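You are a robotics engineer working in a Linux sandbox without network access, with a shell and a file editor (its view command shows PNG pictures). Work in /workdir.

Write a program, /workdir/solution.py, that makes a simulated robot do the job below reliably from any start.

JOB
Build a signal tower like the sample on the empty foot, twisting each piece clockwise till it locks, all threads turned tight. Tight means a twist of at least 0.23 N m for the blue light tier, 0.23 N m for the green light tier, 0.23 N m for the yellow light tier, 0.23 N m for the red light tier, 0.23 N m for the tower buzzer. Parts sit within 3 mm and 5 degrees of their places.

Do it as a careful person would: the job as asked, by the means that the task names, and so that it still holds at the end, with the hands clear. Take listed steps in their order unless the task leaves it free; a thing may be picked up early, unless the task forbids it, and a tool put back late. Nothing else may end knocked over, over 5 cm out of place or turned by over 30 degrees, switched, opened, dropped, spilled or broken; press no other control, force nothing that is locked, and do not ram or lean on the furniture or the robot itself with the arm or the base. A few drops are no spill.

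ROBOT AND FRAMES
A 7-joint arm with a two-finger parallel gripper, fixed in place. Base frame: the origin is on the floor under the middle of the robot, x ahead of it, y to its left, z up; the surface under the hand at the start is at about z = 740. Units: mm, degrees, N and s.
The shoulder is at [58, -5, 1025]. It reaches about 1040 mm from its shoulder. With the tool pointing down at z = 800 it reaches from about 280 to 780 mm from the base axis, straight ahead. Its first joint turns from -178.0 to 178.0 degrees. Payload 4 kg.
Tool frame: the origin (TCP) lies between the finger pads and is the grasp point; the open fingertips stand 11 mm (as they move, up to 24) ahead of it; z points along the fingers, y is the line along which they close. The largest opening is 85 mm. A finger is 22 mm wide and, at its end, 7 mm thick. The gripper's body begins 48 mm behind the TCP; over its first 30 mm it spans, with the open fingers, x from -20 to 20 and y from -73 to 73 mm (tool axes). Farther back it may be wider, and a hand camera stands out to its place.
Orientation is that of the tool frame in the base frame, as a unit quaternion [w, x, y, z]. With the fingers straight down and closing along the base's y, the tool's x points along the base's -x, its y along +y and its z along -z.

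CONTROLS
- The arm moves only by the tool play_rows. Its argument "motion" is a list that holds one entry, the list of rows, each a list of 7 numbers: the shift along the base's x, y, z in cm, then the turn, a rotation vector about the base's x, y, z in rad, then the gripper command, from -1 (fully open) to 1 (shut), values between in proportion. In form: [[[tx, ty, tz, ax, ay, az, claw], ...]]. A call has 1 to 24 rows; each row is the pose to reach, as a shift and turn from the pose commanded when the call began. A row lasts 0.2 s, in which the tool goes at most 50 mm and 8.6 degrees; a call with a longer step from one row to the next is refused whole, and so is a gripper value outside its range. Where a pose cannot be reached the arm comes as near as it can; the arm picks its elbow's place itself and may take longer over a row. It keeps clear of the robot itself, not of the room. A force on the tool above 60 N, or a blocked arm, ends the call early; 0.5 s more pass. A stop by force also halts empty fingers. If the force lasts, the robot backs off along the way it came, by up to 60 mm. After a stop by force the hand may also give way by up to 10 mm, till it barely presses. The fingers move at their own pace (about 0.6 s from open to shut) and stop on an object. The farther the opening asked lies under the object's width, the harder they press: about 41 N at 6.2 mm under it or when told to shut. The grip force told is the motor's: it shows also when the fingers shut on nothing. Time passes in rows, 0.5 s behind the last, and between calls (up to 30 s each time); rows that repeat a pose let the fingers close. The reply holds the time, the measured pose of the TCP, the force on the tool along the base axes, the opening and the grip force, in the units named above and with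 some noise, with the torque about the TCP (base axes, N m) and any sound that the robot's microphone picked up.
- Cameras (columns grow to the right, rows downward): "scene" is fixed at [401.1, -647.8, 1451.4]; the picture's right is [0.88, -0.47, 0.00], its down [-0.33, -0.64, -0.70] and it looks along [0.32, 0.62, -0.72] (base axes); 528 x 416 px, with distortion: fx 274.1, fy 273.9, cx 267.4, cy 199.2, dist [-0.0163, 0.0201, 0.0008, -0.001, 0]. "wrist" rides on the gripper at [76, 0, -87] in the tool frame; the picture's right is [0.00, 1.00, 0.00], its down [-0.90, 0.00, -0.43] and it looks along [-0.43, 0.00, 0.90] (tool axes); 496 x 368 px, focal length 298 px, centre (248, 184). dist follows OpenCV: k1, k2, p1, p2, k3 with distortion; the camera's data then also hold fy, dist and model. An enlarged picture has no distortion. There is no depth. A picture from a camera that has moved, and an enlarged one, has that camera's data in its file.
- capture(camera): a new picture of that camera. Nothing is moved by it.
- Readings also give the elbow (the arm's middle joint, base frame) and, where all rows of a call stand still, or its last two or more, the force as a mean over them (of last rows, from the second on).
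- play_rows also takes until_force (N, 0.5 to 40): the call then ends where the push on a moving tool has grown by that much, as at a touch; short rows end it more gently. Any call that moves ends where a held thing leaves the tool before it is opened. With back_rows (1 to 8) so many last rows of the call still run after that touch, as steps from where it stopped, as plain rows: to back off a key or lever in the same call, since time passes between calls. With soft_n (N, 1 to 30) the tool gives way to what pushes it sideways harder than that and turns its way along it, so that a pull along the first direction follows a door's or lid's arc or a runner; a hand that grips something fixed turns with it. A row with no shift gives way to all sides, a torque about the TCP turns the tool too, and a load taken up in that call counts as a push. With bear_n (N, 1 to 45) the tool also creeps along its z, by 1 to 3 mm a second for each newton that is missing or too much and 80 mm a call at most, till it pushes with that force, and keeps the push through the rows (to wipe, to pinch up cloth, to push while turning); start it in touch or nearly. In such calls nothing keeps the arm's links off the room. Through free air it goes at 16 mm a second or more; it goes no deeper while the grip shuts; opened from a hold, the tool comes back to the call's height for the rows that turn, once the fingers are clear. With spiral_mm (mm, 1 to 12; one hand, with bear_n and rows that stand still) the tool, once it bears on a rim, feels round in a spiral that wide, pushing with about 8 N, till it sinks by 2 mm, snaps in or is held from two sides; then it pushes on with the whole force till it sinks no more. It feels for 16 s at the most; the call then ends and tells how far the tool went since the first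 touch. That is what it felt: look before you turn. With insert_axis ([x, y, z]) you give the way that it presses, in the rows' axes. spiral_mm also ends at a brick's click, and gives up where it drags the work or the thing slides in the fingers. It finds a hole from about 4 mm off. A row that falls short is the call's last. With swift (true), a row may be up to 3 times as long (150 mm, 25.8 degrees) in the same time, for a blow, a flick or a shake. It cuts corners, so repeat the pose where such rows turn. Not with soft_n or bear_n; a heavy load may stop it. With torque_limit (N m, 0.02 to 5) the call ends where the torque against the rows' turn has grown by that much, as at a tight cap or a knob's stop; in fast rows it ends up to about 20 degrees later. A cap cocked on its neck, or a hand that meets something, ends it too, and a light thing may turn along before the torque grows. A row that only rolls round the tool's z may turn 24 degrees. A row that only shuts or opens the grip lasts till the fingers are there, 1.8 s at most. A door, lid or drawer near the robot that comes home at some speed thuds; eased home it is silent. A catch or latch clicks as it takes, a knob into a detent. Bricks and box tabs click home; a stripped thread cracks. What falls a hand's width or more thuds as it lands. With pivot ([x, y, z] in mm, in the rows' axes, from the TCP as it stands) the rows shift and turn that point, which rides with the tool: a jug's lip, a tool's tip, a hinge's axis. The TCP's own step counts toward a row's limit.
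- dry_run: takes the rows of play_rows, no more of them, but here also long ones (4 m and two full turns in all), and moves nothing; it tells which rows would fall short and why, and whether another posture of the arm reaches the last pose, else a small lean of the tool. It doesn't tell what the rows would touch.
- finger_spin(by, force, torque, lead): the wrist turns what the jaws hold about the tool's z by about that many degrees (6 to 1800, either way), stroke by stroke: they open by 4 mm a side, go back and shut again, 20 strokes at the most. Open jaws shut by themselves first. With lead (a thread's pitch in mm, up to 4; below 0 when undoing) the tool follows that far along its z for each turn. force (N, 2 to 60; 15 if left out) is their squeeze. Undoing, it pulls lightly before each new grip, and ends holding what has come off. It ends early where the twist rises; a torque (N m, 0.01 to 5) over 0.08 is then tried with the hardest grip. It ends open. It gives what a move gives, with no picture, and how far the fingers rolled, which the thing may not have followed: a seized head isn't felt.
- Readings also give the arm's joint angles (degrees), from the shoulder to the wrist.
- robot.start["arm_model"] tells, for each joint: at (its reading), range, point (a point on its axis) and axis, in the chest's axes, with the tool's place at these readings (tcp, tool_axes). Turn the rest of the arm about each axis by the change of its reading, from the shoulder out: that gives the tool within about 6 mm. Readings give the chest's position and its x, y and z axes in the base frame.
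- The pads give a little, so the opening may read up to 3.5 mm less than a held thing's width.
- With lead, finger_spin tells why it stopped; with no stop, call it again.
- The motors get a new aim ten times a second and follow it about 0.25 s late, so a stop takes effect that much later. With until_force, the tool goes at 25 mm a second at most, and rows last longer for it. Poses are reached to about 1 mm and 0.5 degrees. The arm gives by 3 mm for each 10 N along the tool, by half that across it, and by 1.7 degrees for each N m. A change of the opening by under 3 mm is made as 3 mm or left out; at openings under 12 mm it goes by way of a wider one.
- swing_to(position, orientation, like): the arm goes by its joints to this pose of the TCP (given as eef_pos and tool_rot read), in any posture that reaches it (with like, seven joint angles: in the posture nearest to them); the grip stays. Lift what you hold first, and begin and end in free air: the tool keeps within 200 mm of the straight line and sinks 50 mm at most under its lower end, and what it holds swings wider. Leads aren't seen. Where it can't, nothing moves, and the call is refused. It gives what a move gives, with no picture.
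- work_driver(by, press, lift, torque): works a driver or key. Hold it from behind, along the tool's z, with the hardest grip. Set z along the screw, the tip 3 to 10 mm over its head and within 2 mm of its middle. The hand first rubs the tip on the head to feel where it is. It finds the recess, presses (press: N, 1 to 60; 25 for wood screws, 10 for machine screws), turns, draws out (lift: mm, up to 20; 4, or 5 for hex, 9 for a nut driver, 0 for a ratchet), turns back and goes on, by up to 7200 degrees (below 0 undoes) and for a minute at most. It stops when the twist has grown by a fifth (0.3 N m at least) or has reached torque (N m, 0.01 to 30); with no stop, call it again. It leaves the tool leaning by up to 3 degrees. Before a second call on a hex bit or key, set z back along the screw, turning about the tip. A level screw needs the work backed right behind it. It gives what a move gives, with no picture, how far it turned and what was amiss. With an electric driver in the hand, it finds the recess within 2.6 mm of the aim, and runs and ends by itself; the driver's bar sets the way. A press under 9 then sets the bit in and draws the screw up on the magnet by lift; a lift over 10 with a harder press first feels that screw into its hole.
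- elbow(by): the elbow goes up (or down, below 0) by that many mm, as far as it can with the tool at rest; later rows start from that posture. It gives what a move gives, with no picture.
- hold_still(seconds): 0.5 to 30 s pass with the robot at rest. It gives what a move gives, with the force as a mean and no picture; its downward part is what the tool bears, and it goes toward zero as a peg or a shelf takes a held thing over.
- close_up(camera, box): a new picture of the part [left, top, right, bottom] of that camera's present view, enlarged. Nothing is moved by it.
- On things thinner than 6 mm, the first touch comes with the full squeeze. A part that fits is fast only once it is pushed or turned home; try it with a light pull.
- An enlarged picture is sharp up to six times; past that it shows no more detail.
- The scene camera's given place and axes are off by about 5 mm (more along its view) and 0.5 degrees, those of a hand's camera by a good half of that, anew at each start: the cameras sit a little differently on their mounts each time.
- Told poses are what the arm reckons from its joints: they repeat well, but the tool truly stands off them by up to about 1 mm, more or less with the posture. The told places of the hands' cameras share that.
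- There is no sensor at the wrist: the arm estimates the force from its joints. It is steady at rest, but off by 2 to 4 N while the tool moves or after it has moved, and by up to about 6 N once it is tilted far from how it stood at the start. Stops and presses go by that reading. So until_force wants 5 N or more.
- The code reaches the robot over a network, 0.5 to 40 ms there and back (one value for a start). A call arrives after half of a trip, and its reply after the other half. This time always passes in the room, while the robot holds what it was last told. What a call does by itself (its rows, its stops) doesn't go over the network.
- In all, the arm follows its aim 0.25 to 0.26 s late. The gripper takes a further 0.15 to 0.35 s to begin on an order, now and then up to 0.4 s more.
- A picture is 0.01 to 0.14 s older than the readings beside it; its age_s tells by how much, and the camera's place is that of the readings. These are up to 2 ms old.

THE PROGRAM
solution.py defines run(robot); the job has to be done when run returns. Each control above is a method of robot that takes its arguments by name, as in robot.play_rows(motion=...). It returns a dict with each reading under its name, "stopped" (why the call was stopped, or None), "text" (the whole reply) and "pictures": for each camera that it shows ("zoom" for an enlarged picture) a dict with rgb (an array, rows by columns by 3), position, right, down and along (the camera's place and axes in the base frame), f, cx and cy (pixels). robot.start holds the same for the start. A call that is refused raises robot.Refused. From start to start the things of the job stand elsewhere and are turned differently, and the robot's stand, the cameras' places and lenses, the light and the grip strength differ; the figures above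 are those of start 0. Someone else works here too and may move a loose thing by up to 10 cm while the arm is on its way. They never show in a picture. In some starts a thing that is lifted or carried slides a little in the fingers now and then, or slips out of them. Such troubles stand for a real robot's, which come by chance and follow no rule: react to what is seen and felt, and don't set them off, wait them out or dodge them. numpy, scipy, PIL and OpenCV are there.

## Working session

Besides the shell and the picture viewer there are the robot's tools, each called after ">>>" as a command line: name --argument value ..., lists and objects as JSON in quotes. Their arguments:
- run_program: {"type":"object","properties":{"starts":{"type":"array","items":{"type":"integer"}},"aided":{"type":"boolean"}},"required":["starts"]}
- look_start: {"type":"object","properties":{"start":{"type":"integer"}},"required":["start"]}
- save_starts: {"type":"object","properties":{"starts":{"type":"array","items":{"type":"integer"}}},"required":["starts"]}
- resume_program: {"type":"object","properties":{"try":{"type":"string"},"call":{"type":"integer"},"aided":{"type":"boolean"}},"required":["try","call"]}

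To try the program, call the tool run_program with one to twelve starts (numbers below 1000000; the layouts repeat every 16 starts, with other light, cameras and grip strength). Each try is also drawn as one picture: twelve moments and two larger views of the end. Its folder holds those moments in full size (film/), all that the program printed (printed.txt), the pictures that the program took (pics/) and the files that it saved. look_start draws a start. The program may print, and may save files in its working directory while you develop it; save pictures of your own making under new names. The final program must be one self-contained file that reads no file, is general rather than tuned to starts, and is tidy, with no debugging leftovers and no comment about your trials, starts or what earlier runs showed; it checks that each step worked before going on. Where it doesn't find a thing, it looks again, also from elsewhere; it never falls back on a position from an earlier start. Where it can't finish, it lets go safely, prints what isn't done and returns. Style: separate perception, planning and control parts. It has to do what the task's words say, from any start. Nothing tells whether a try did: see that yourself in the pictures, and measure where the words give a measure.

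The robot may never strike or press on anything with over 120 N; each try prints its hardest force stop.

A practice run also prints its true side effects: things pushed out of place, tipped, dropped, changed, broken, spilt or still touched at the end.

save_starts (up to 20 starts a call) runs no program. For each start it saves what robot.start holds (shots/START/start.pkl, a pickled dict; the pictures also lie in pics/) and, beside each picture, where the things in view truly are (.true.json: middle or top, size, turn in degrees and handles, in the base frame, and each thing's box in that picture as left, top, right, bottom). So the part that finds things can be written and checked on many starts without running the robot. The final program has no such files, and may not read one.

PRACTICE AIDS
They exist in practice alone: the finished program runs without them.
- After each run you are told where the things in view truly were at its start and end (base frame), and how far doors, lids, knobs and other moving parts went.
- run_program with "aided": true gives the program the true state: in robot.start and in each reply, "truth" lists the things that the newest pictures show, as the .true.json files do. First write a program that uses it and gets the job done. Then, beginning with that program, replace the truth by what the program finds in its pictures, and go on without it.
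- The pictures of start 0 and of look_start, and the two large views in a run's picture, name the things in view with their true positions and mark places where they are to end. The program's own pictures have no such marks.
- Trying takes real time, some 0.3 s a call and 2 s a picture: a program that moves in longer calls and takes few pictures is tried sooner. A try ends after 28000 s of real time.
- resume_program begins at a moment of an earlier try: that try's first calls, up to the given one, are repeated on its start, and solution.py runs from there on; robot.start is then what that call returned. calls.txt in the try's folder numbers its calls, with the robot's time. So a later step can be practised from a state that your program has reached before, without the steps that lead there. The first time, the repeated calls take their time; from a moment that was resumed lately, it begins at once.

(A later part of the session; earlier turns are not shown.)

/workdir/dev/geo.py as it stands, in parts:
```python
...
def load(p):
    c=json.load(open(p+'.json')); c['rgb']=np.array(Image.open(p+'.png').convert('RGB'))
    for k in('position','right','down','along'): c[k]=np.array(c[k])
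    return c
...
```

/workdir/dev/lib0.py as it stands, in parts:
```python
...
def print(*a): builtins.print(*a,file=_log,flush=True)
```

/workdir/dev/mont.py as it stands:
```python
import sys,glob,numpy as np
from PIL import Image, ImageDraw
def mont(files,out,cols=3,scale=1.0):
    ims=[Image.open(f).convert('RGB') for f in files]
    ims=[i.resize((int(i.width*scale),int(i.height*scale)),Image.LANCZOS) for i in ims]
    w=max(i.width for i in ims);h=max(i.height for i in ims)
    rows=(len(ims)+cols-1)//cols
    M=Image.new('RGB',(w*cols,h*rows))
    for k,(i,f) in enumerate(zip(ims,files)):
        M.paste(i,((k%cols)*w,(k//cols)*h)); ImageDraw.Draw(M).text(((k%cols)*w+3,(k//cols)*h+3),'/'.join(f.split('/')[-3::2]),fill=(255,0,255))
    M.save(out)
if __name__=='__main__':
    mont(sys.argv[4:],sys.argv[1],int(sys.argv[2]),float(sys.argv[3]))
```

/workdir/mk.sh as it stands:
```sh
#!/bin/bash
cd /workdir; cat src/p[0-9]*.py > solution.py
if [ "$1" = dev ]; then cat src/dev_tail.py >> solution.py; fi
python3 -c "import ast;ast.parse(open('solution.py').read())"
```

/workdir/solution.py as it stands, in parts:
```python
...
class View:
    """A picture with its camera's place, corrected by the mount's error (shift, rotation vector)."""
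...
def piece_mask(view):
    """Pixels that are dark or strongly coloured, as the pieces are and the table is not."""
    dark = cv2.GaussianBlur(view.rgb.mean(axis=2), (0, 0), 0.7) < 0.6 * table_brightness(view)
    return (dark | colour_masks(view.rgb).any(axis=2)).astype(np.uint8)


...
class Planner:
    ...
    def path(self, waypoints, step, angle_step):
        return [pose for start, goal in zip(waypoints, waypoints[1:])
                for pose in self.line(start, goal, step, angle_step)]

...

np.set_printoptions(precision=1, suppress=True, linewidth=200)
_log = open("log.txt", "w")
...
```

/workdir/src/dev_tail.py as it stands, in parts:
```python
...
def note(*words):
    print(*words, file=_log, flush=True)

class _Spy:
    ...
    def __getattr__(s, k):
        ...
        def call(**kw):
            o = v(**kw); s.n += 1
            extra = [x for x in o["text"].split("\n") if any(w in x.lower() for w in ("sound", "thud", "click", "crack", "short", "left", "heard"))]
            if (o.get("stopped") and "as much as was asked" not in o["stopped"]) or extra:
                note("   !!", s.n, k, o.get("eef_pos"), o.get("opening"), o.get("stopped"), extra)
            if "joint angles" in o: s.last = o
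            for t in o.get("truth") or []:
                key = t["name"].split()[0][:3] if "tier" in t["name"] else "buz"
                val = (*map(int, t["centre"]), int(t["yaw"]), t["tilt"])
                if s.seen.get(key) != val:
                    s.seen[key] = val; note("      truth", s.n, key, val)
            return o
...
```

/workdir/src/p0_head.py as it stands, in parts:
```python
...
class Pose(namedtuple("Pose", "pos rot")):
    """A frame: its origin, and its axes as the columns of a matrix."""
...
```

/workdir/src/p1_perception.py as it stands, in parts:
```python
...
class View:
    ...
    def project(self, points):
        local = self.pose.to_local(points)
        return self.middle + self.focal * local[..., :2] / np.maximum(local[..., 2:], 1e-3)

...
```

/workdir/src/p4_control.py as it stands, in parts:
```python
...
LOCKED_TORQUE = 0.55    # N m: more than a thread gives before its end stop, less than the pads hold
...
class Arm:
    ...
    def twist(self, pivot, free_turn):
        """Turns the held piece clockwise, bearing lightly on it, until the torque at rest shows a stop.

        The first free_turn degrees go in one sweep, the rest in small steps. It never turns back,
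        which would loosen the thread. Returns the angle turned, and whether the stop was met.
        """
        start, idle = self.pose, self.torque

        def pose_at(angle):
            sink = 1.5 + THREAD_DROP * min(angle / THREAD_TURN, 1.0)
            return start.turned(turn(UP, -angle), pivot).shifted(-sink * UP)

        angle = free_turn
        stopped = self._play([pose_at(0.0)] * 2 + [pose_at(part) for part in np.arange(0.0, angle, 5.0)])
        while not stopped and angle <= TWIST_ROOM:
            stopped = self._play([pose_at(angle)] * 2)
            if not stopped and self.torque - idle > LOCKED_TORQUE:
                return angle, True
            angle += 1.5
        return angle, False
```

```bash
cd /workdir && grep -v lump runs/014_start0/log.txt | cut -c1-200
```

```text
      truth 1 blu (566, -130, 762, 157, 0)
      truth 1 gre (608, 119, 762, 22, 0)
      truth 1 yel (666, -373, 762, 163, 0)
      truth 1 red (716, 66, 762, 69, 0)
      truth 1 buz (784, -12, 754, -173, 0)
hint (array([ 882. , -162.1,  784. ]), ['blue', 'green', 'yellow', 'red'])
      truth 3 whi (628, -280, 762, -90, 0)
{'foot': array([650.9, -25.2, 790. ]), 'yellow': array([ 667.1, -367.7,  784. ]), 'buzzer': array([787.3,  -7.6, 769. ]), 'blue': array([ 570.2, -125.6,  784. ]), 'red': array([721. ,  70.9, 784. ]), 
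mount [3.6 0.3 0.1] [-0.1  0.1 -0. ] [647.9 -29.6 790.9]
grip blue [ 570.2 -125.6  769.9] 45 0 20.252882092915428
      truth 38 blu (543, -77, 762, 157, 0)
      truth 39 blu (538, -66, 762, 156, 0)
approach failed True None
grip blue [ 566.1 -129.6  769.8] 45 0 25.50548697789586
not there None
grip blue [538.6 -65.5 769.9] 30 0 20.26885340510298
      truth 52 blu (539, -66, 762, 156, 0)
held blue [538.3 -65.6 784.1] [0.5 0.2] local [ -0.4   0.2 -14.1]
      truth 54 blu (648, -30, 830, -174, 1)
held blue [647.3 -29.6 852.3] [0.1 0.1] local [ -0.4  -0.3 -14.1]
      truth 56 blu (648, -30, 819, -174, 1)
held blue [647.6 -29.8 841.1] [-0.2 -0.1] local [ -0.3  -0.3 -14.2]
      truth 58 blu (648, -30, 808, -174, 0)
held blue [647.8 -29.9 830.4] [0.3 0.3] local [  0.    0.  -14.4]
      truth 60 blu (648, -30, 807, 106, 0)
      truth 62 blu (648, -30, 806, 104, 0)
      truth 63 blu (648, -30, 806, 103, 0)
      truth 64 blu (648, -30, 806, 101, 0)
      truth 65 blu (648, -30, 806, 100, 0)
      truth 66 blu (648, -30, 806, 98, 0)
      truth 67 blu (648, -30, 806, 97, 0)
      truth 68 blu (648, -30, 806, 96, 0)
twist 91.5 True 0.82
held blue [647.8 -29.4 828. ] [ 0.9 -0.1] local [  0.1  -0.1 -14. ]
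placed blue [0.2 0.1 0.1] [-0.2  0. ]
grip green [612.7 121.7 769.9] 0 0 21.259423132071646
      truth 79 gre (609, 118, 762, 22, 0)
held green [608.6 117.9 784.3] [0.7 0.1] local [ -0.1  -0.1 -14.7]
      truth 81 gre (648, -29, 869, 61, 0)
held green [647.6 -28.8 891.2] [0.1 0.3] local [ -0.1  -0.1 -14.5]
      truth 83 gre (649, -29, 856, 62, 1)
held green [648.5 -29.3 877.9] [-0.1 -0. ] local [  0.1  -0.2 -14.6]
      truth 85 gre (648, -30, 847, 62, 0)
held green [647.6 -29.8 868.3] [0.5 0.6] local [  0.   -0.4 -14.3]
      truth 87 gre (648, -30, 845, -19, 0)
      truth 89 gre (648, -30, 845, -21, 0)
      truth 90 gre (648, -30, 845, -23, 0)
      truth 91 gre (648, -30, 845, -24, 0)
      truth 92 gre (648, -30, 845, -25, 0)
      truth 93 gre (648, -30, 845, -27, 0)
      truth 94 gre (648, -30, 845, -28, 0)
      truth 95 gre (648, -30, 845, -30, 0)
      truth 96 gre (648, -30, 845, -31, 0)
      truth 97 gre (648, -30, 845, -33, 0)
      truth 98 gre (648, -30, 845, -34, 0)
      truth 99 gre (648, -30, 845, -36, 0)
      truth 100 gre (648, -30, 845, -37, 0)
      truth 101 gre (648, -30, 845, -39, 0)
      truth 102 gre (648, -30, 845, -40, 0)
      truth 103 gre (648, -30, 845, -42, 0)
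      truth 104 gre (648, -30, 845, -43, 0)
      truth 105 gre (648, -30, 845, -44, 0)
twist 106.5 True 0.72
held green [647.8 -29.2 866.2] [ 0.7 -0.8] local [ -0.   -0.5 -14.4]
      truth 107 gre (648, -30, 844, -43, 0)
placed green [-0.   0.1  0.3] [-0.2  0. ]
grip yellow [ 667.1 -367.7  769.9] 0 0 33.981904189040925
held yellow [ 665.6 -373.   784. ] [ 0.7 -0.2] local [  0.3   0.  -13.6]
      truth 118 yel (650, -66, 908, -114, 1)
      truth 119 yel (649, -29, 908, -114, 1)
held yellow [648.2 -29.3 929.7] [0.1 0.1] local [  0.    0.  -13.7]
      truth 121 yel (648, -29, 894, -113, 1)
held yellow [647.6 -29.5 915.9] [0.2 0.1] local [ -0.1   0.  -13.7]
      truth 123 yel (648, -30, 885, -114, 0)
held yellow [647.7 -29.8 906.7] [0.4 0.6] local [  0.1  -0.3 -13.8]
      truth 125 yel (648, -30, 883, 167, 0)
      truth 126 yel (648, -30, 883, 166, 0)
      truth 127 yel (648, -30, 883, 165, 0)
      truth 128 yel (648, -30, 883, 163, 0)
      truth 129 yel (648, -30, 883, 162, 0)
      truth 130 yel (648, -30, 883, 160, 0)
      truth 131 yel (648, -30, 883, 159, 0)
      truth 132 yel (648, -30, 883, 157, 0)
      truth 133 yel (648, -30, 883, 156, 0)
      truth 134 gre (648, -30, 844, -44, 0)
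twist 93.0 True 1.26
held yellow [647.8 -29.2 904.4] [ 1.2 -0.4] local [  0.4  -0.3 -13.6]
      truth 136 gre (648, -30, 844, -43, 0)
      truth 136 yel (648, -30, 883, 157, 0)
placed yellow [-0.2 -0.2 -0.1] [-0.1  0.1]
grip red [721.   70.9 769.9] 30 0 22.433390688214715
      truth 145 red (715, 67, 762, 69, 0)
held red [715.2  67.1 783.9] [1.1 0.3] local [ -0.7  -0.1 -14.2]
      truth 147 red (648, -30, 945, 86, 1)
held red [647.5 -30.  966.6] [-0.6 -0.2] local [ -0.8  -0.  -14.1]
      truth 149 red (649, -30, 932, 86, 1)
held red [648.  -29.5 954.1] [-0.   0.2] local [ -0.8  -0.4 -14.5]
      truth 151 red (648, -30, 923, 86, 0)
held red [647.9 -29.8 944.7] [0.6 0.6] local [ -0.6  -0.1 -14.3]
      truth 153 yel (648, -30, 883, 156, 0)
      truth 153 red (648, -30, 921, 5, 0)
      truth 155 red (648, -30, 921, 3, 0)
      truth 156 red (648, -30, 921, 2, 0)
      truth 157 red (648, -30, 921, 0, 0)
      truth 158 red (648, -30, 921, -1, 0)
      truth 159 red (648, -30, 921, -3, 0)
      truth 160 red (648, -30, 921, -5, 0)
      truth 161 gre (648, -30, 844, -44, 0)
twist 91.5 True 1.17
held red [647.7 -29.3 942.5] [ 0.7 -0.4] local [ -0.4  -0.2 -14.1]
      truth 163 gre (648, -30, 844, -43, 0)
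      truth 163 yel (648, -30, 883, 157, 0)
      truth 163 red (648, -30, 921, -4, 0)
placed red [-0.1 -0.2  0.3] [-0.1  0.1]
grip buzzer [787.3  -7.6 769.9] 0 6 43.20412774926527
held buzzer [783.8 -11.6 769.2] [ 0.2 -0.1] local [-0.7  0.2  1.1]
      truth 174 buz (687, 12, 975, -121, 1)
      truth 175 buz (648, -30, 976, -121, 0)
held buzzer [647.5 -29.4 990.5] [-0.2 -0.2] local [-0.6  0.   1. ]
      truth 177 buz (648, -31, 962, -121, 0)
held buzzer [647.6 -30.9 976.8] [-0.2 -0.1] local [-0.7 -0.1  1.1]
      truth 179 buz (648, -30, 963, -121, 0)
held buzzer [647.5 -29.2 977.8] [-0.1  0.3] local [-0.5  0.1  0.9]
      truth 181 buz (648, -30, 953, -120, 0)
held buzzer [648.1 -29.2 968.3] [-0.   0.3] local [-0.5 -0.   1.1]
      truth 183 yel (648, -30, 883, 156, 0)
      truth 183 red (648, -30, 921, -5, 0)
      truth 183 buz (648, -30, 952, 160, 0)
      truth 184 buz (648, -30, 952, 159, 0)
      truth 185 buz (648, -30, 952, 158, 0)
      truth 186 buz (648, -30, 952, 156, 0)
      truth 187 buz (648, -30, 952, 155, 0)
      truth 188 buz (648, -30, 952, 154, 0)
      truth 189 buz (648, -30, 952, 152, 0)
      truth 190 buz (648, -30, 951, 151, 0)
      truth 191 buz (648, -30, 951, 149, 0)
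      truth 193 gre (648, -30, 844, -44, 0)
twist 94.5 True 0.82
held buzzer [648.  -29.3 966.3] [-0. -0.] local [-1.3 -0.   1.1]
      truth 195 gre (648, -30, 844, -43, 0)
      truth 195 yel (648, -30, 883, 157, 0)
      truth 195 red (648, -30, 921, -4, 0)
      truth 195 buz (648, -30, 951, 150, 0)
placed buzzer [ 0.4 -0.1  0.5] [-0.1 -0. ]
grip force 0.0 calls 199
```

View /workdir/runs/014_start0/film.png

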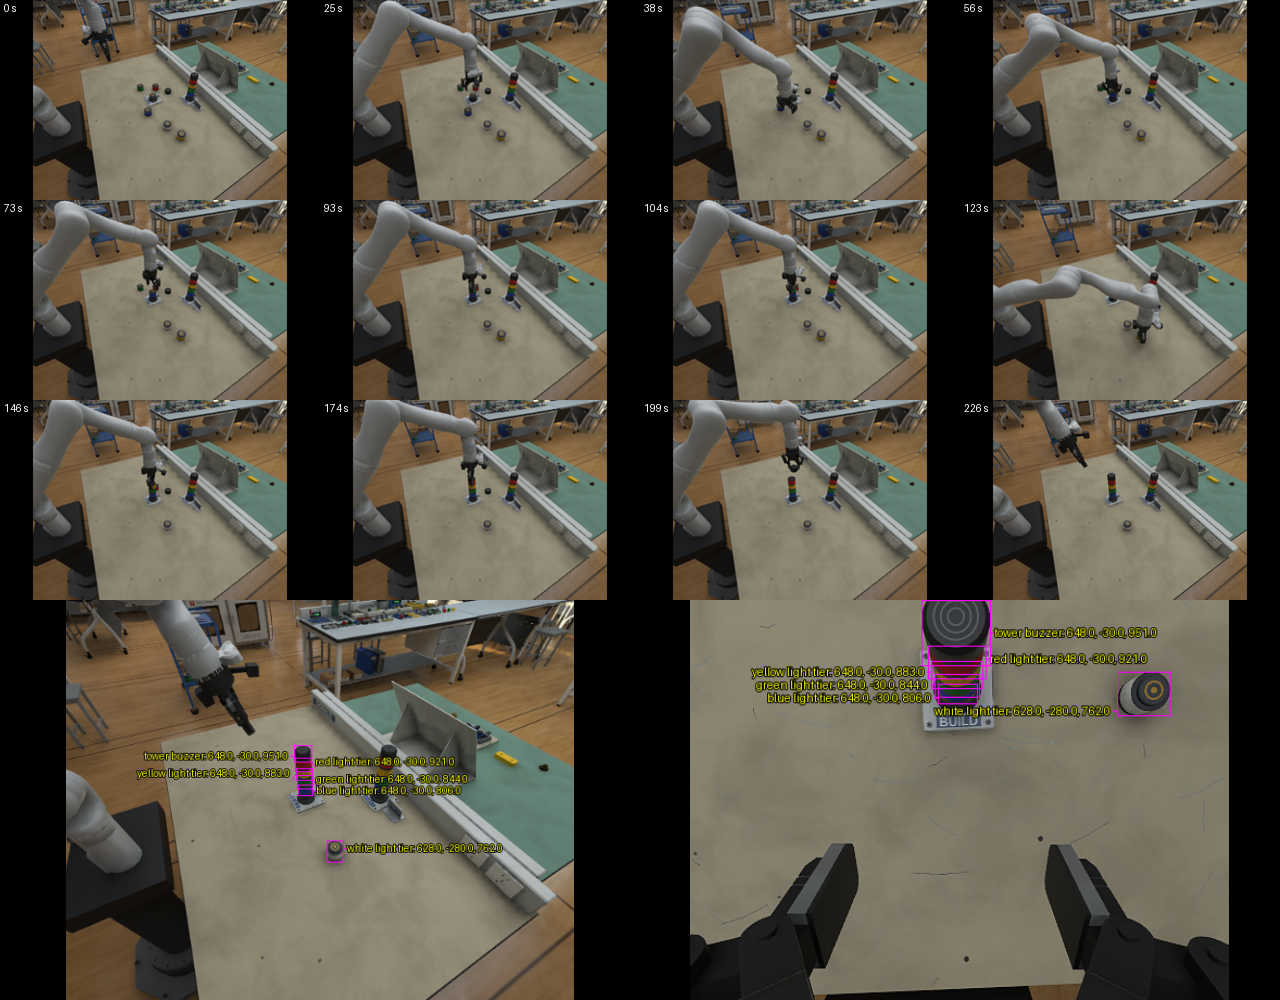

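```bash
cd /workdir && python3 - <<'E'
s=open('src/p4_control.py').read()
s=s.replace('''            if not stopped and self.torque - idle > LOCKED_TORQUE:''','''            note("   step", angle, round(self.torque, 2), round(idle, 2))
            if not stopped and self.torque - idle > LOCKED_TORQUE:''')
open('src/p4_control.py','w').write(s)
s=open('src/dev_tail.py').read()
s=s.replace('''                if s.seen.get(key) != val:
''','''                old = s.seen.get(key)
                if old is None or max(abs(a - b) for a, b in zip(old[:3] + old[4:], val[:3] + val[4:])) > 1 or abs(old[3] - val[3]) > 25:
''')
open('src/dev_tail.py','w').write(s)
E
./mk.sh dev
```

```text
(no output)
```

>>> run_program --starts '[1,2,3,4,5,6,7,8]' --aided true

```text
start 1: the program ran to its end; ended at 59 s after 60 calls; force stops 0; side effects: none; picture: runs/015_start1/film.png
truly, at the start (base frame, mm): blue light tier middle [64.0, -631.0, 762.0], turned 92.0 degrees; green light tier middle [167.0, -494.0, 762.0], turned 114.0 degrees; yellow light tier middle [322.0, -640.0, 762.0], turned -140.0 degrees; red light tier middle [221.0, -746.0, 762.0], turned 145.0 degrees; tower buzzer middle [503.0, -532.0, 754.0], turned -157.0 degrees
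truly, at the end (base frame, mm): blue light tier middle [64.0, -631.0, 762.0], turned 92.0 degrees; green light tier middle [167.0, -494.0, 762.0], turned 114.0 degrees; yellow light tier middle [322.0, -640.0, 762.0], turned -140.0 degrees; red light tier middle [221.0, -746.0, 762.0], turned 145.0 degrees; tower buzzer middle [503.0, -532.0, 754.0], turned -157.0 degrees
^^^^^^^^^^^^^^^^^^^^^^^^^^^^^^^^^^^^^^^^^^^^^^^^^^^^^^^^^
  File "solution.py", line 715, in travel
    self.arm.follow(waypoints[1:])
    ~~~~~~~~~~~~~~~^^^^^^^^^^^^^^^
  File "solution.py", line 625, in follow
    raise Mishap(stopped or "the arm fell short")
<run_path>.Mishap: the arm fell short

start 2: the program ran to its end; ended at 60 s after 62 calls; force stops 0; side effects: none; picture: runs/015_start2/film.png
truly, at the start (base frame, mm): blue light tier middle [437.0, 5.0, 762.0], turned -180.0 degrees; green light tier middle [745.0, -15.0, 762.0], turned -12.0 degrees; yellow light tier middle [616.0, -87.0, 762.0], turned -119.0 degrees; red light tier middle [540.0, 112.0, 762.0], turned 63.0 degrees; tower buzzer middle [632.0, 344.0, 754.0], turned -122.0 degrees
truly, at the end (base frame, mm): blue light tier middle [437.0, 5.0, 762.0], turned -180.0 degrees; green light tier middle [745.0, -15.0, 762.0], turned -12.0 degrees; yellow light tier middle [616.0, -87.0, 762.0], turned -119.0 degrees; red light tier middle [540.0, 112.0, 762.0], turned 63.0 degrees; tower buzzer middle [632.0, 344.0, 754.0], turned -122.0 degrees
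^^^^^^^^^^^^^^^^^^^^^^^^^^^^^^^^^^^^^^^^^^^^^^^^^^^^^^^^^
  File "solution.py", line 715, in travel
    self.arm.follow(waypoints[1:])
    ~~~~~~~~~~~~~~~^^^^^^^^^^^^^^^
  File "solution.py", line 625, in follow
    raise Mishap(stopped or "the arm fell short")
<run_path>.Mishap: the arm fell short

start 3: the program ran to its end; ended at 61 s after 40 calls; force stops 0; side effects: none; picture: runs/015_start3/film.png
truly, at the start (base frame, mm): blue light tier middle [690.0, -56.0, 762.0], turned 83.0 degrees; green light tier middle [511.0, -31.0, 762.0], turned 146.0 degrees; yellow light tier middle [584.0, 210.0, 762.0], turned -165.0 degrees; red light tier middle [773.0, -88.0, 762.0], turned 73.0 degrees; tower buzzer middle [776.0, 77.0, 754.0], turned 50.0 degrees
truly, at the end (base frame, mm): blue light tier middle [690.0, -56.0, 762.0], turned 83.0 degrees; green light tier middle [511.0, -31.0, 762.0], turned 146.0 degrees; yellow light tier middle [584.0, 210.0, 762.0], turned -165.0 degrees; red light tier middle [773.0, -88.0, 762.0], turned 73.0 degrees; tower buzzer middle [776.0, 77.0, 754.0], turned 50.0 degrees
^^^^^^^^^^^^^^^^^^^^^^^^^^^^^^^^^^^^^^^^^^^^^^^^^^^^^^^^^
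  File "solution.py", line 715, in travel
    self.arm.follow(waypoints[1:])
    ~~~~~~~~~~~~~~~^^^^^^^^^^^^^^^
  File "solution.py", line 625, in follow
    raise Mishap(stopped or "the arm fell short")
<run_path>.Mishap: the arm fell short

start 4: the program ran to its end; ended at 207 s after 180 calls; force stops 0; side effects: tw buzzer is still touched; picture: runs/015_start4/film.png
truly, at the start (base frame, mm): blue light tier middle [785.0, 34.0, 762.0], turned 157.0 degrees; green light tier middle [694.0, -182.0, 762.0], turned -52.0 degrees; yellow light tier middle [611.0, -128.0, 762.0], turned -81.0 degrees; red light tier middle [877.0, 160.0, 762.0], turned 47.0 degrees; tower buzzer middle [654.0, 285.0, 754.0], turned 40.0 degrees
truly, at the end (base frame, mm): blue light tier middle [648.0, -30.0, 806.0], turned 54.0 degrees; green light tier middle [648.0, -30.0, 844.0], turned -70.0 degrees; yellow light tier middle [648.0, -30.0, 883.0], turned -17.0 degrees; red light tier middle [648.0, -30.0, 921.0], turned -3.0 degrees; tower buzzer middle [648.0, -30.0, 970.0], turned 63.0 degrees; white light tier middle [628.0, -280.0, 762.0], turned -90.0 degrees
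 ~~~~~~~~^^^^^^
  File "solution.py", line 873, in fit
    mark = self.set_on(name)
  File "solution.py", line 852, in set_on
    mark = self.look_at_held(name)
  File "solution.py", line 804, in look_at_held
    raise Mishap("it isn't seen in the hand")
<run_path>.Mishap: it isn't seen in the hand

start 5: the program ran to its end; ended at 60 s after 38 calls; force stops 0; side effects: none; picture: runs/015_start5/film.png
truly, at the start (base frame, mm): blue light tier middle [684.0, -74.0, 762.0], turned -153.0 degrees; green light tier middle [772.0, 100.0, 762.0], turned 2.0 degrees; yellow light tier middle [487.0, 11.0, 762.0], turned -96.0 degrees; red light tier middle [597.0, 208.0, 762.0], turned -41.0 degrees; tower buzzer middle [570.0, 331.0, 754.0], turned 15.0 degrees
truly, at the end (base frame, mm): blue light tier middle [684.0, -74.0, 762.0], turned -153.0 degrees; green light tier middle [772.0, 100.0, 762.0], turned 2.0 degrees; yellow light tier middle [487.0, 11.0, 762.0], turned -96.0 degrees; red light tier middle [597.0, 208.0, 762.0], turned -41.0 degrees; tower buzzer middle [570.0, 331.0, 754.0], turned 15.0 degrees
^^^^^^^^^^^^^^^^^^^^^^^^^^^^^^^^^^^^^^^^^^^^^^^^^^^^^^^^^
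  File "solution.py", line 715, in travel
    self.arm.follow(waypoints[1:])
    ~~~~~~~~~~~~~~~^^^^^^^^^^^^^^^
  File "solution.py", line 625, in follow
    raise Mishap(stopped or "the arm fell short")
<run_path>.Mishap: the arm fell short

start 6: the program ran to its end; ended at 223 s after 196 calls; force stops 0; side effects: none; picture: runs/015_start6/film.png
truly, at the start (base frame, mm): blue light tier middle [839.0, -224.0, 762.0], turned -69.0 degrees; green light tier middle [684.0, 146.0, 762.0], turned -15.0 degrees; yellow light tier middle [719.0, -143.0, 762.0], turned 124.0 degrees; red light tier middle [607.0, 183.0, 762.0], turned 11.0 degrees; tower buzzer middle [489.0, 244.0, 754.0], turned -25.0 degrees; white light tier middle [678.0, -230.0, 762.0], turned -90.0 degrees
truly, at the end (base frame, mm): blue light tier middle [698.0, 20.0, 806.0], turned -86.0 degrees; green light tier middle [698.0, 20.0, 844.0], turned -64.0 degrees; yellow light tier middle [698.0, 20.0, 883.0], turned 72.0 degrees; red light tier middle [698.0, 20.0, 921.0], turned -41.0 degrees; tower buzzer middle [698.0, 20.0, 951.0], turned -88.0 degrees

start 7: the program ran to its end; ended at 218 s after 191 calls; force stops 0; side effects: none; picture: runs/015_start7/film.png
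truly, at the start (base frame, mm): blue light tier middle [77.0, -479.0, 762.0], turned -64.0 degrees; green light tier middle [322.0, -682.0, 762.0], turned 34.0 degrees; yellow light tier middle [8.0, -583.0, 762.0], turned -1.0 degrees; red light tier middle [128.0, -753.0, 762.0], turned 149.0 degrees; tower buzzer middle [442.0, -592.0, 754.0], turned 96.0 degrees; white light tier middle [-130.0, -578.0, 762.0], turned 180.0 degrees
truly, at the end (base frame, mm): blue light tier middle [120.0, -598.0, 806.0], turned -95.0 degrees; green light tier middle [120.0, -598.0, 844.0], turned -18.0 degrees; yellow light tier middle [120.0, -598.0, 883.0], turned 66.0 degrees; red light tier middle [120.0, -598.0, 921.0], turned 115.0 degrees; tower buzzer middle [120.0, -598.0, 951.0], turned 34.0 degrees; white light tier middle [-130.0, -578.0, 762.0], turned 180.0 degrees

start 8: the program ran to its end; ended at 210 s after 183 calls; force stops 0; side effects: none; picture: runs/015_start8/film.png
truly, at the start (base frame, mm): blue light tier middle [664.0, -137.0, 762.0], turned -91.0 degrees; green light tier middle [631.0, 228.0, 762.0], turned 40.0 degrees; yellow light tier middle [576.0, -130.0, 762.0], turned 17.0 degrees; red light tier middle [736.0, -188.0, 762.0], turned -178.0 degrees; tower buzzer middle [788.0, 180.0, 754.0], turned -19.0 degrees
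truly, at the end (base frame, mm): blue light tier middle [648.0, -30.0, 806.0], turned 124.0 degrees; green light tier middle [648.0, -30.0, 844.0], turned -19.0 degrees; yellow light tier middle [648.0, -30.0, 883.0], turned 83.0 degrees; red light tier middle [648.0, -30.0, 921.0], turned 160.0 degrees; tower buzzer middle [648.0, -30.0, 951.0], turned -71.0 degrees; white light tier middle [628.0, -280.0, 762.0], turned -90.0 degrees
```

```bash
cd /workdir && for s in 1 2 3 5; do echo == $s; grep -v -E "lump|truth|step" runs/015_start$s/log.txt | cut -c1-330 | grep -v -E '^\s+[~^]+$' | tail -22; done
```

```text
== 1
hint None
   !! 59 play_rows [-253.3, 184.7, 1129.9] 74.5 None ["out of reach, approached as far as the arm can: row 18 (row 18: the arm would meet the robot's body; short by 26.0 mm and 3.0 degrees)"]
   !! 60 play_rows [-251.6, 186.0, 1129.9] 74.5 None ["out of reach, approached as far as the arm can: row 1 (row 1: the arm would meet the robot's body; short by 36.0 mm and 5.0 degrees)"]
Traceback (most recent call last):
  File "solution.py", line 932, in run
    _run(spy)
  File "solution.py", line 900, in run
    Job(robot).build()
  File "solution.py", line 891, in build
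    self.survey()
  File "solution.py", line 760, in survey
    if not self.scan(bearing, lambda: FOOT in self.tops, sweep):
  File "solution.py", line 747, in scan
    self.travel(self.planner.overviews(bearing + side, self.table_z)[row])
  File "solution.py", line 715, in travel
    self.arm.follow(waypoints[1:])
  File "solution.py", line 625, in follow
    raise Mishap(stopped or "the arm fell short")
<run_path>.Mishap: the arm fell short

grip force 0.1 calls 60
== 2
hint (array([882., -36., 784.]), ['blue', 'green', 'yellow', 'red'])
   !! 61 play_rows [-285.3, 156.5, 1129.7] 74.4 None ["out of reach, approached as far as the arm can: row 21 (row 21: the arm would meet the robot's body; short by 6.0 mm and 1.0 degrees)"]
   !! 62 play_rows [-271.3, 176.4, 1129.6] 74.4 None ["out of reach, approached as far as the arm can: row 1 (row 1: the arm would meet the robot's body; short by 14.0 mm and 2.0 degrees)"]
Traceback (most recent call last):
  File "solution.py", line 932, in run
    _run(spy)
  File "solution.py", line 900, in run
    Job(robot).build()
  File "solution.py", line 891, in build
    self.survey()
  File "solution.py", line 760, in survey
    if not self.scan(bearing, lambda: FOOT in self.tops, sweep):
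  File "solution.py", line 747, in scan
    self.travel(self.planner.overviews(bearing + side, self.table_z)[row])
  File "solution.py", line 715, in travel
    self.arm.follow(waypoints[1:])
  File "solution.py", line 625, in follow
    raise Mishap(stopped or "the arm fell short")
<run_path>.Mishap: the arm fell short

grip force 0.1 calls 62
== 3
hint (array([900. , -60.1, 784. ]), ['blue', 'green', 'yellow', 'red'])
   !! 39 play_rows [-288.6, 154.6, 1129.4] 74.2 None ["out of reach, approached as far as the arm can: row 21 (row 21: the arm would meet the robot's body; short by 19.0 mm and 3.0 degrees)"]
   !! 40 play_rows [-272.7, 175.1, 1130.4] 74.2 None ["out of reach, approached as far as the arm can: row 1 (row 1: the arm would meet the robot's body; short by 13.0 mm and 2.0 degrees)"]
Traceback (most recent call last):
  File "solution.py", line 932, in run
    _run(spy)
  File "solution.py", line 900, in run
    Job(robot).build()
  File "solution.py", line 891, in build
    self.survey()
  File "solution.py", line 760, in survey
    if not self.scan(bearing, lambda: FOOT in self.tops, sweep):
  File "solution.py", line 747, in scan
    self.travel(self.planner.overviews(bearing + side, self.table_z)[row])
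  File "solution.py", line 715, in travel
    self.arm.follow(waypoints[1:])
  File "solution.py", line 625, in follow
    raise Mishap(stopped or "the arm fell short")
<run_path>.Mishap: the arm fell short

grip force 0.1 calls 40
== 5
hint (array([888. , -48.1, 784. ]), ['blue', 'green', 'yellow', 'red'])
   !! 37 play_rows [-282.4, 161.9, 1129.8] 74.4 None ["out of reach, approached as far as the arm can: row 21 (row 21: the arm would meet the robot's body; short by 5.0 mm and 1.0 degrees)"]
   !! 38 play_rows [-267.7, 181.8, 1129.1] 74.4 None ["out of reach, approached as far as the arm can: row 1 (row 1: the arm would meet the robot's body; short by 13.0 mm and 2.0 degrees)"]
Traceback (most recent call last):
  File "solution.py", line 932, in run
    _run(spy)
  File "solution.py", line 900, in run
    Job(robot).build()
  File "solution.py", line 891, in build
    self.survey()
  File "solution.py", line 760, in survey
    if not self.scan(bearing, lambda: FOOT in self.tops, sweep):
  File "solution.py", line 747, in scan
    self.travel(self.planner.overviews(bearing + side, self.table_z)[row])
  File "solution.py", line 715, in travel
    self.arm.follow(waypoints[1:])
  File "solution.py", line 625, in follow
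    raise Mishap(stopped or "the arm fell short")
<run_path>.Mishap: the arm fell short

grip force 0.1 calls 38
```

```bash
cd /workdir && tail -5 runs/015_start3/calls.txt | cut -c1-400; grep -v -E "lump|step" runs/015_start4/log.txt | tail -42 | cut -c1-200 | head -24; for s in 4 6 7 8; do grep -E "twist|grip force|!!" runs/015_start$s/log.txt | cut -c1-200; done
```

```text
36 47.9 s play_rows
37 51.2 s play_rows
38 51.2 s capture
39 58.8 s play_rows
40 60.6 s play_rows
      truth 126 yel (648, -30, 885, 73, 0)
held yellow [647.7 -30.4 906.9] [0.3 0.5] local [  1.9   0.2 -14.6]
      truth 128 yel (648, -30, 883, -7, 0)
twist 91.5 True 0.94
held yellow [647.6 -30.  904.6] [ 1.1 -1. ] local [  2.    0.1 -14.2]
placed yellow [0.  0.  0.2] [-0.4 -0. ]
grip red [878.4 165.9 770.2] 0 24 100.0
held red [876.9 159.2 784.3] [-2.4 -0.2] local [  6.    0.  -13.5]
      truth 149 red (724, -31, 946, 87, 2)
      truth 150 red (648, -31, 946, 87, 2)
held red [647.9 -30.4 967.9] [1.  0.7] local [  6.1   0.1 -13.3]
      truth 152 red (648, -30, 933, 87, 1)
held red [647.5 -29.7 955.1] [-0.1  0.5] local [  6.    0.4 -13.4]
      truth 154 red (648, -30, 923, 87, 0)
held red [647.3 -30.2 945. ] [-0.8 -0.9] local [  5.5  -0.1 -13.6]
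      truth 156 red (648, -30, 921, 8, 0)
twist 93.0 True 1.02
held red [647.3 -30.1 942.9] [-1.9  1.1] local [  5.3   0.1 -13.4]
placed red [ 0.   0.1 -0.1] [-0.2  0. ]
grip buzzer [654.3 291.3 770.2] 0 0 100.0
held buzzer [653.3 285.4 769.4] [0.1 0.2] local [-0.4 -0.4  0.5]
      truth 178 buz (650, 67, 970, 63, 0)
      truth 179 buz (648, -30, 970, 63, 0)
Traceback (most recent call last):
twist 105.0 True 0.59
twist 91.5 True 0.65
twist 91.5 True 0.94
twist 93.0 True 1.02
grip force 29.5 calls 180
twist 91.5 True 1.04
twist 91.5 True 0.87
twist 91.5 True 0.89
twist 91.5 True 0.74
twist 93.0 True 1.04
grip force 0.0 calls 196
twist 91.5 True 0.68
twist 93.0 True 0.81
twist 96.0 True 0.48
twist 94.5 True 0.79
twist 93.0 True 0.91
grip force 0.0 calls 191
twist 91.5 True 0.41
twist 91.5 True 0.52
twist 93.0 True 0.56
twist 93.0 True 0.76
twist 93.0 True 0.68
grip force 0.1 calls 183
```

```bash
cd /workdir && for s in 1 2 3 5; do echo == $s; grep lump runs/015_start$s/log.txt | head -14; done; ls runs/015_start4/pics | tail -4; ls runs/015_start3/pics | head -30 | tr '\n' ' '; grep step runs/015_start8/log.txt | awk '{printf "%s:%s(%s) ", $2,$3,$4}'; echo;  grep step runs/015_start7/log.txt | awk '{printf "%s:%s(%s) ", $2,$3,$4}'; echo; grep step runs/015_start4/log.txt | awk '{printf "%s:%s(%s) ", $2,$3,$4}'
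```

```text
== 1
lump [ 505.4 -517.9  765. ] buzzer [ 503.5 -527.1  769. ]
lump [ 675.8 -912.6  765. ] None None
lump [ 623.8 -942.6  765. ] None None
lump [ 231.8 -722.6  765. ] red [ 224.  -740.1  784. ]
lump [1108.2  391.3  765. ] None None
lump [1010.2  411.3  765. ] None None
lump [1138.2  409.3  765. ] None None
lump [862.2 403.3 765. ] None None
lump [ 744.7 -925.2  765. ] None None
lump [ 634.7 -927.2  765. ] None None
lump [ 168.7 -491.2  765. ] None [ 168.9 -492.9  784. ]
lump [  16.7 -829.2  765. ] None None
lump [  -3.3 -905.2  765. ] None None
lump [971.3 592.9 765. ] None None
== 2
lump [1166.1  179.4  765. ] None None
lump [630.1 329.4 765. ] None None
lump [ 970.1 -322.6  765. ] None None
lump [616.1 -90.6 765. ] None [616.1 -89.3 784. ]
lump [1158.1  -54.6  765. ] None None
lump [ 968.1 -236.6  765. ] None None
lump [968.1  33.4 765. ] None None
lump [ 962.1 -436.6  765. ] None None
lump [ 888.1 -126.6  765. ] None None
lump [1205.1  -65.4  765. ] None None
lump [ 975.1 -549.4  765. ] None None
lump [ 881.1 -133.4  765. ] None None
lump [ 965.1 -321.4  765. ] None None
lump [1015.1 -571.4  765. ] None None
== 3
lump [688.3 -57.  765. ] blue [688.2 -56.4 784. ]
lump [770.3  73.  765. ] buzzer [774.1  76.4 769. ]
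lump [772.3 -89.  765. ] red [770.9 -88.7 784. ]
lump [1176.3  185.   765. ] None None
lump [ 875.2 -140.7  765. ] None None
lump [ 657.2 -862.7  765. ] None None
lump [ 961.2 -536.7  765. ] None None
lump [977.3 628.7 765. ] None None
lump [977.3 530.7 765. ] None None
lump [1235.3   48.7  765. ] None None
lump [979.3 484.7 765. ] None None
lump [581.3 208.7 765. ] None [582.3 208.5 784. ]
lump [ 873.3 -121.3  765. ] None None
lump [959.3 138.7 765. ] None None
== 5
lump [1178.5  188.5  765. ] None None
lump [ 841.8 -850.7  765. ] None None
lump [ 879.8 -140.7  765. ] None None
lump [1234.3  -24.4  765. ] None None
lump [978.3 589.6 765. ] None None
lump [974.3 653.6 765. ] None None
lump [1234.3   37.6  765. ] None None
lump [594.3 205.6 765. ] None [596.4 206.7 784. ]
lump [ 878.3 -118.4  765. ] None None
lump [996.3 475.6 765. ] None None
lump [ 761.8 -829.8  765. ] None None
lump [970.7 648.8 765. ] None None
lump [1000.7  588.8  765. ] None None
lump [1000.7  508.8  765. ] None None
203_zoom.json
203_zoom.png
207_zoom.json
207_zoom.png
000_scene.json 000_scene.png 000_wrist.json 000_wrist.png 002_zoom.json 002_zoom.png 006_wrist.json 006_wrist.png 007_zoom.json 007_zoom.png 008_zoom.json 008_zoom.png 009_zoom.json 009_zoom.png 010_zoom.json 010_zoom.png 012_wrist.json 012_wrist.png 013_zoom.json 013_zoom.png 014_zoom.json 014_zoom.png 015_zoom.json 015_zoom.png 018_wrist.json 018_wrist.png 019_zoom.json 019_zoom.png 020_zoom.json 020_zoom.png 81.0:0.1(-0.24) 82.5:0.13(-0.24) 84.0:0.13(-0.24) 85.5:0.12(-0.24) 87.0:0.12(-0.24) 88.5:0.05(-0.24) 90.0:0.07(-0.24) 91.5:0.41(-0.24) 81.0:0.1(-0.11) 82.5:0.1(-0.11) 84.0:0.12(-0.11) 85.5:0.15(-0.11) 87.0:0.14(-0.11) 88.5:0.23(-0.11) 90.0:0.2(-0.11) 91.5:0.52(-0.11) 81.0:0.01(-0.05) 82.5:0.07(-0.05) 84.0:0.08(-0.05) 85.5:0.12(-0.05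) 87.0:0.12(-0.05) 88.5:0.11(-0.05) 90.0:0.19(-0.05) 91.5:0.43(-0.05) 93.0:0.56(-0.05) 81.0:0.06(-0.14) 82.5:0.07(-0.14) 84.0:0.06(-0.14) 85.5:0.12(-0.14) 87.0:0.05(-0.14) 88.5:0.07(-0.14) 90.0:0.02(-0.14) 91.5:0.33(-0.14) 93.0:0.76(-0.14) 81.0:0.2(-0.19) 82.5:0.2(-0.19) 84.0:0.19(-0.19) 85.5:0.15(-0.19) 87.0:0.1(-0.19) 88.5:0.08(-0.19) 90.0:0.03(-0.19) 91.5:0.3(-0.19) 93.0:0.68(-0.19) 
81.0:0.29(-0.08) 82.5:0.33(-0.08) 84.0:0.33(-0.08) 85.5:0.35(-0.08) 87.0:0.3(-0.08) 88.5:0.3(-0.08) 90.0:0.38(-0.08) 91.5:0.68(-0.08) 81.0:0.32(0.03) 82.5:0.28(0.03) 84.0:0.28(0.03) 85.5:0.22(0.03) 87.0:0.2(0.03) 88.5:0.19(0.03) 90.0:0.18(0.03) 91.5:0.55(0.03) 93.0:0.81(0.03) 81.0:0.17(-0.11) 82.5:0.18(-0.11) 84.0:0.14(-0.11) 85.5:0.14(-0.11) 87.0:0.17(-0.11) 88.5:0.12(-0.11) 90.0:0.07(-0.11) 91.5:0.29(-0.11) 93.0:0.29(-0.11) 94.5:0.35(-0.11) 96.0:0.48(-0.11) 81.0:0.22(0.11) 82.5:0.23(0.11) 84.0:0.26(0.11) 85.5:0.27(0.11) 87.0:0.26(0.11) 88.5:0.28(0.11) 90.0:0.25(0.11) 91.5:0.47(0.11) 93.0:0.65(0.11) 94.5:0.79(0.11) 81.0:0.23(0.06) 82.5:0.23(0.06) 84.0:0.26(0.06) 85.5:0.29(0.06) 87.0:0.28(0.06) 88.5:0.27(0.06) 90.0:0.32(0.06) 91.5:0.43(0.06) 93.0:0.91(0.06) 
81.0:0.08(0.0) 82.5:0.01(0.0) 84.0:0.04(0.0) 85.5:0.01(0.0) 87.0:0.0(0.0) 88.5:0.22(0.0) 90.0:0.22(0.0) 91.5:0.25(0.0) 93.0:0.2(0.0) 94.5:0.19(0.0) 96.0:0.17(0.0) 97.5:0.08(0.0) 99.0:0.15(0.0) 100.5:0.31(0.0) 102.0:0.26(0.0) 103.5:0.38(0.0) 105.0:0.59(0.0) 81.0:0.3(0.06) 82.5:0.2(0.06) 84.0:0.19(0.06) 85.5:0.35(0.06) 87.0:0.35(0.06) 88.5:0.37(0.06) 90.0:0.26(0.06) 91.5:0.65(0.06) 81.0:0.22(0.18) 82.5:0.36(0.18) 84.0:0.31(0.18) 85.5:0.24(0.18) 87.0:0.28(0.18) 88.5:0.26(0.18) 90.0:0.35(0.18) 91.5:0.94(0.18) 81.0:0.09(0.09) 82.5:0.14(0.09) 84.0:0.3(0.09) 85.5:0.26(0.09) 87.0:0.25(0.09) 88.5:0.1(0.09) 90.0:0.02(0.09) 91.5:0.56(0.09) 93.0:1.02(0.09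) 
```

```bash
cd /workdir && cat > dev/load.py <<'E'
import json, numpy as np
from PIL import Image
exec(open('/workdir/solution.py').read().split("np.set_printoptions")[0])
np.set_printoptions(precision=1, suppress=True, linewidth=200)
def pic(path):
    j=json.load(open(path.replace('.png','.json')))
    d=dict(j); d['rgb']=np.asarray(Image.open(path).convert('RGB'))
    return d
E
cat runs/015_start3/pics/006_wrist.json; python3 - <<'E'
import sys; sys.path.insert(0,'/workdir/dev')
from load import *
import glob
fs=[]
for s in (2,3,5):
    f=sorted(glob.glob(f'/workdir/runs/015_start{s}/pics/*wrist.png'))[1]
    v=View(pic(f)); m=piece_mask(v)
    Image.fromarray(m*255).save(f'/workdir/pics/mask{s}.png'); fs+= [f,f'/workdir/pics/mask{s}.png']
from mont import mont
mont(fs,'/workdir/pics/m.png',2,1.2)
E
```

```text
{"position": [591.0, -37.0, 1244.5], "right": [-0.0683, -0.9976, 0.0008], "down": [-0.9405, 0.0641, -0.3336], "along": [0.3329, -0.0236, -0.9427], "f": 298.5, "cx": 248.0, "cy": 184.0, "age_s": 0.022}
```

View /workdir/pics/m.png

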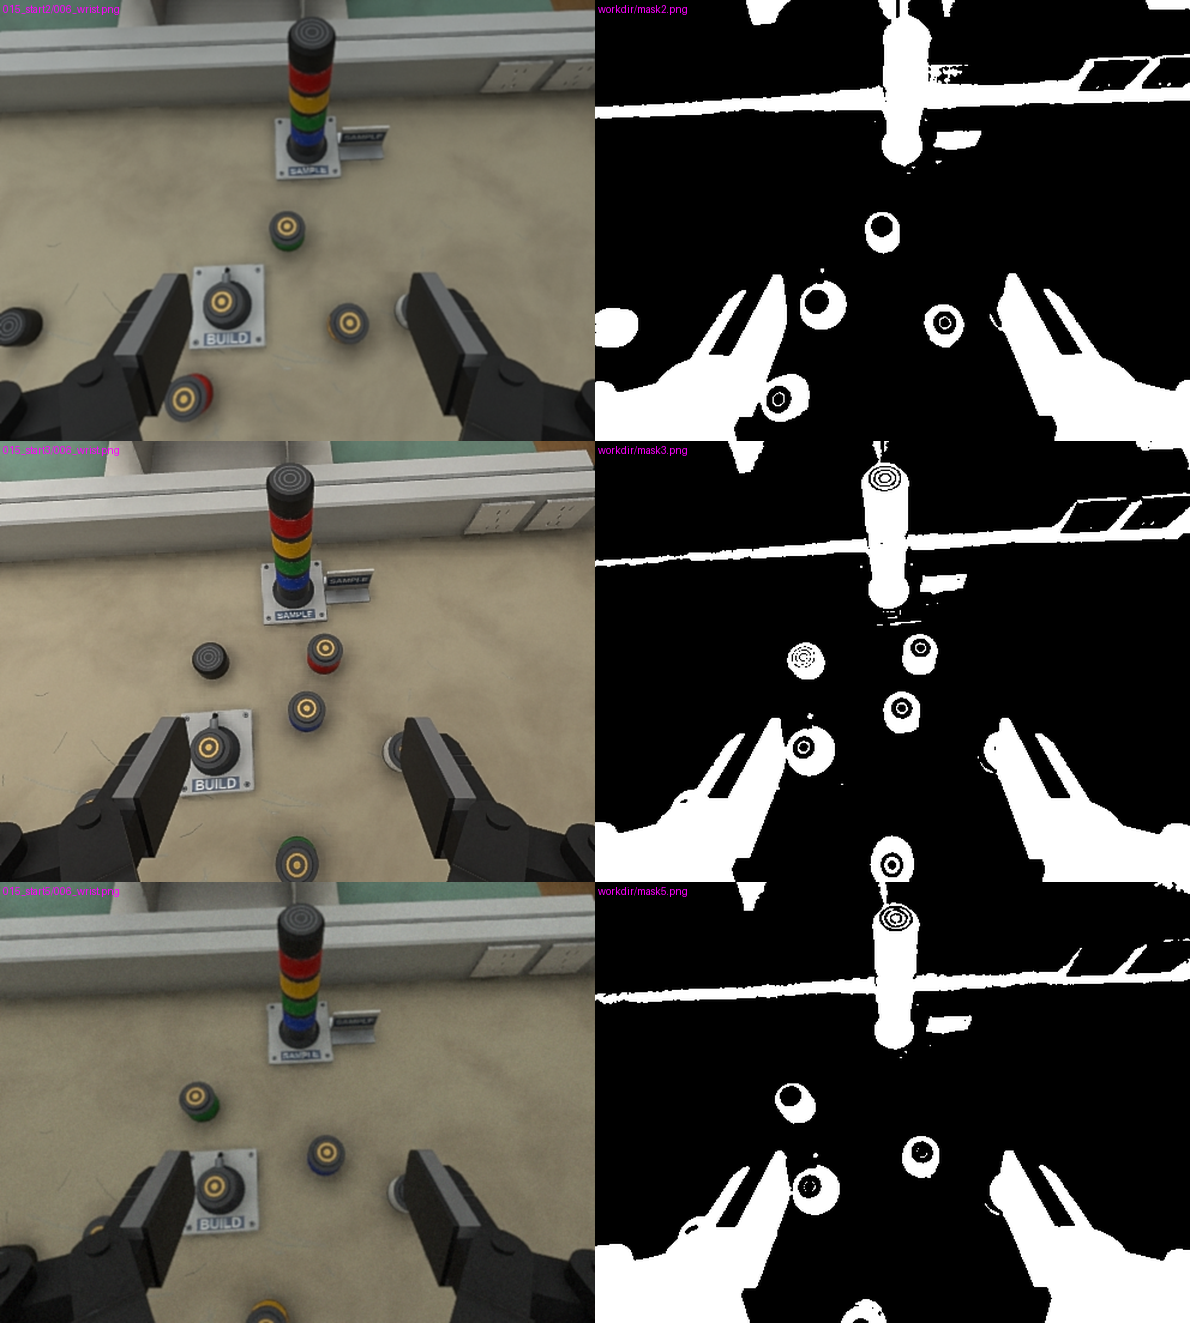

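```bash
cd /workdir && ls runs/015_start4/pics/*.png | tail -4; python3 dev/mont.py pics/m.png 2 0.8 $(ls runs/015_start4/pics/*.png | tail -2); cat runs/015_start4/pics/207_zoom.json; python3 -c "
from PIL import Image; print(Image.open('runs/015_start4/pics/207_zoom.png').size, Image.open('runs/015_start4/pics/002_zoom.png').size)"
```

```text
runs/015_start4/pics/198_zoom.png
runs/015_start4/pics/201_zoom.png
runs/015_start4/pics/203_zoom.png
runs/015_start4/pics/207_zoom.png
{"position": [694.7, 30.3, 1077.8], "right": [0.7863, -0.6178, -0.0018], "down": [-0.5579, -0.7113, 0.4277], "along": [-0.2654, -0.3353, -0.9039], "f": 536.8, "cx": 266.9, "cy": 37.4, "age_s": 0.027}(496, 368) (528, 419)
```

View /workdir/pics/m.png

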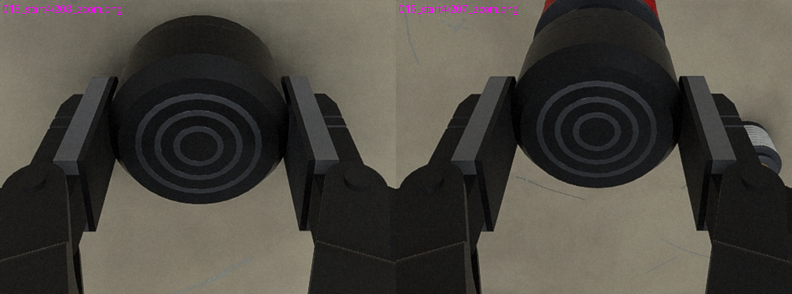

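```bash
cd /workdir && python3 - <<'E'
import sys; sys.path.insert(0,'/workdir/dev')
from load import *
import glob
fs=[]
for s in (2,3):
    f=sorted(glob.glob(f'/workdir/runs/015_start{s}/pics/*wrist.png'))[1]
    v=View(pic(f))
    rot=np.column_stack([[0,1,0],[-0.9036,0,-0.4284],[-0.4284,0,0.9036]])
    v.pose=Pose(np.array([76,0,-87.]),rot)
    im=cv2.resize(v.rgb.astype(np.uint8),None,fx=1.5,fy=1.5)
    for side in (-1,1):
        for box in (((-11,12),(36,46),(-24,16)),((-14,14),(38,55),(-45,4)),((-20,20),(32,73),(-75,-24))):
            pts=np.array(list(itertools.product(*box)),float)*[1,side,1]
            hull=cv2.convexHull((v.project(pts)*1.5).astype(np.int32))
            cv2.polylines(im,[hull],True,(255,0,255),1)
    Image.fromarray(im).save(f'/workdir/pics/mask{s}.png'); fs+= [f'/workdir/pics/mask{s}.png']
from mont import mont
mont(fs,'/workdir/pics/m.png',2,1)
E
```

```text
(no output)
```

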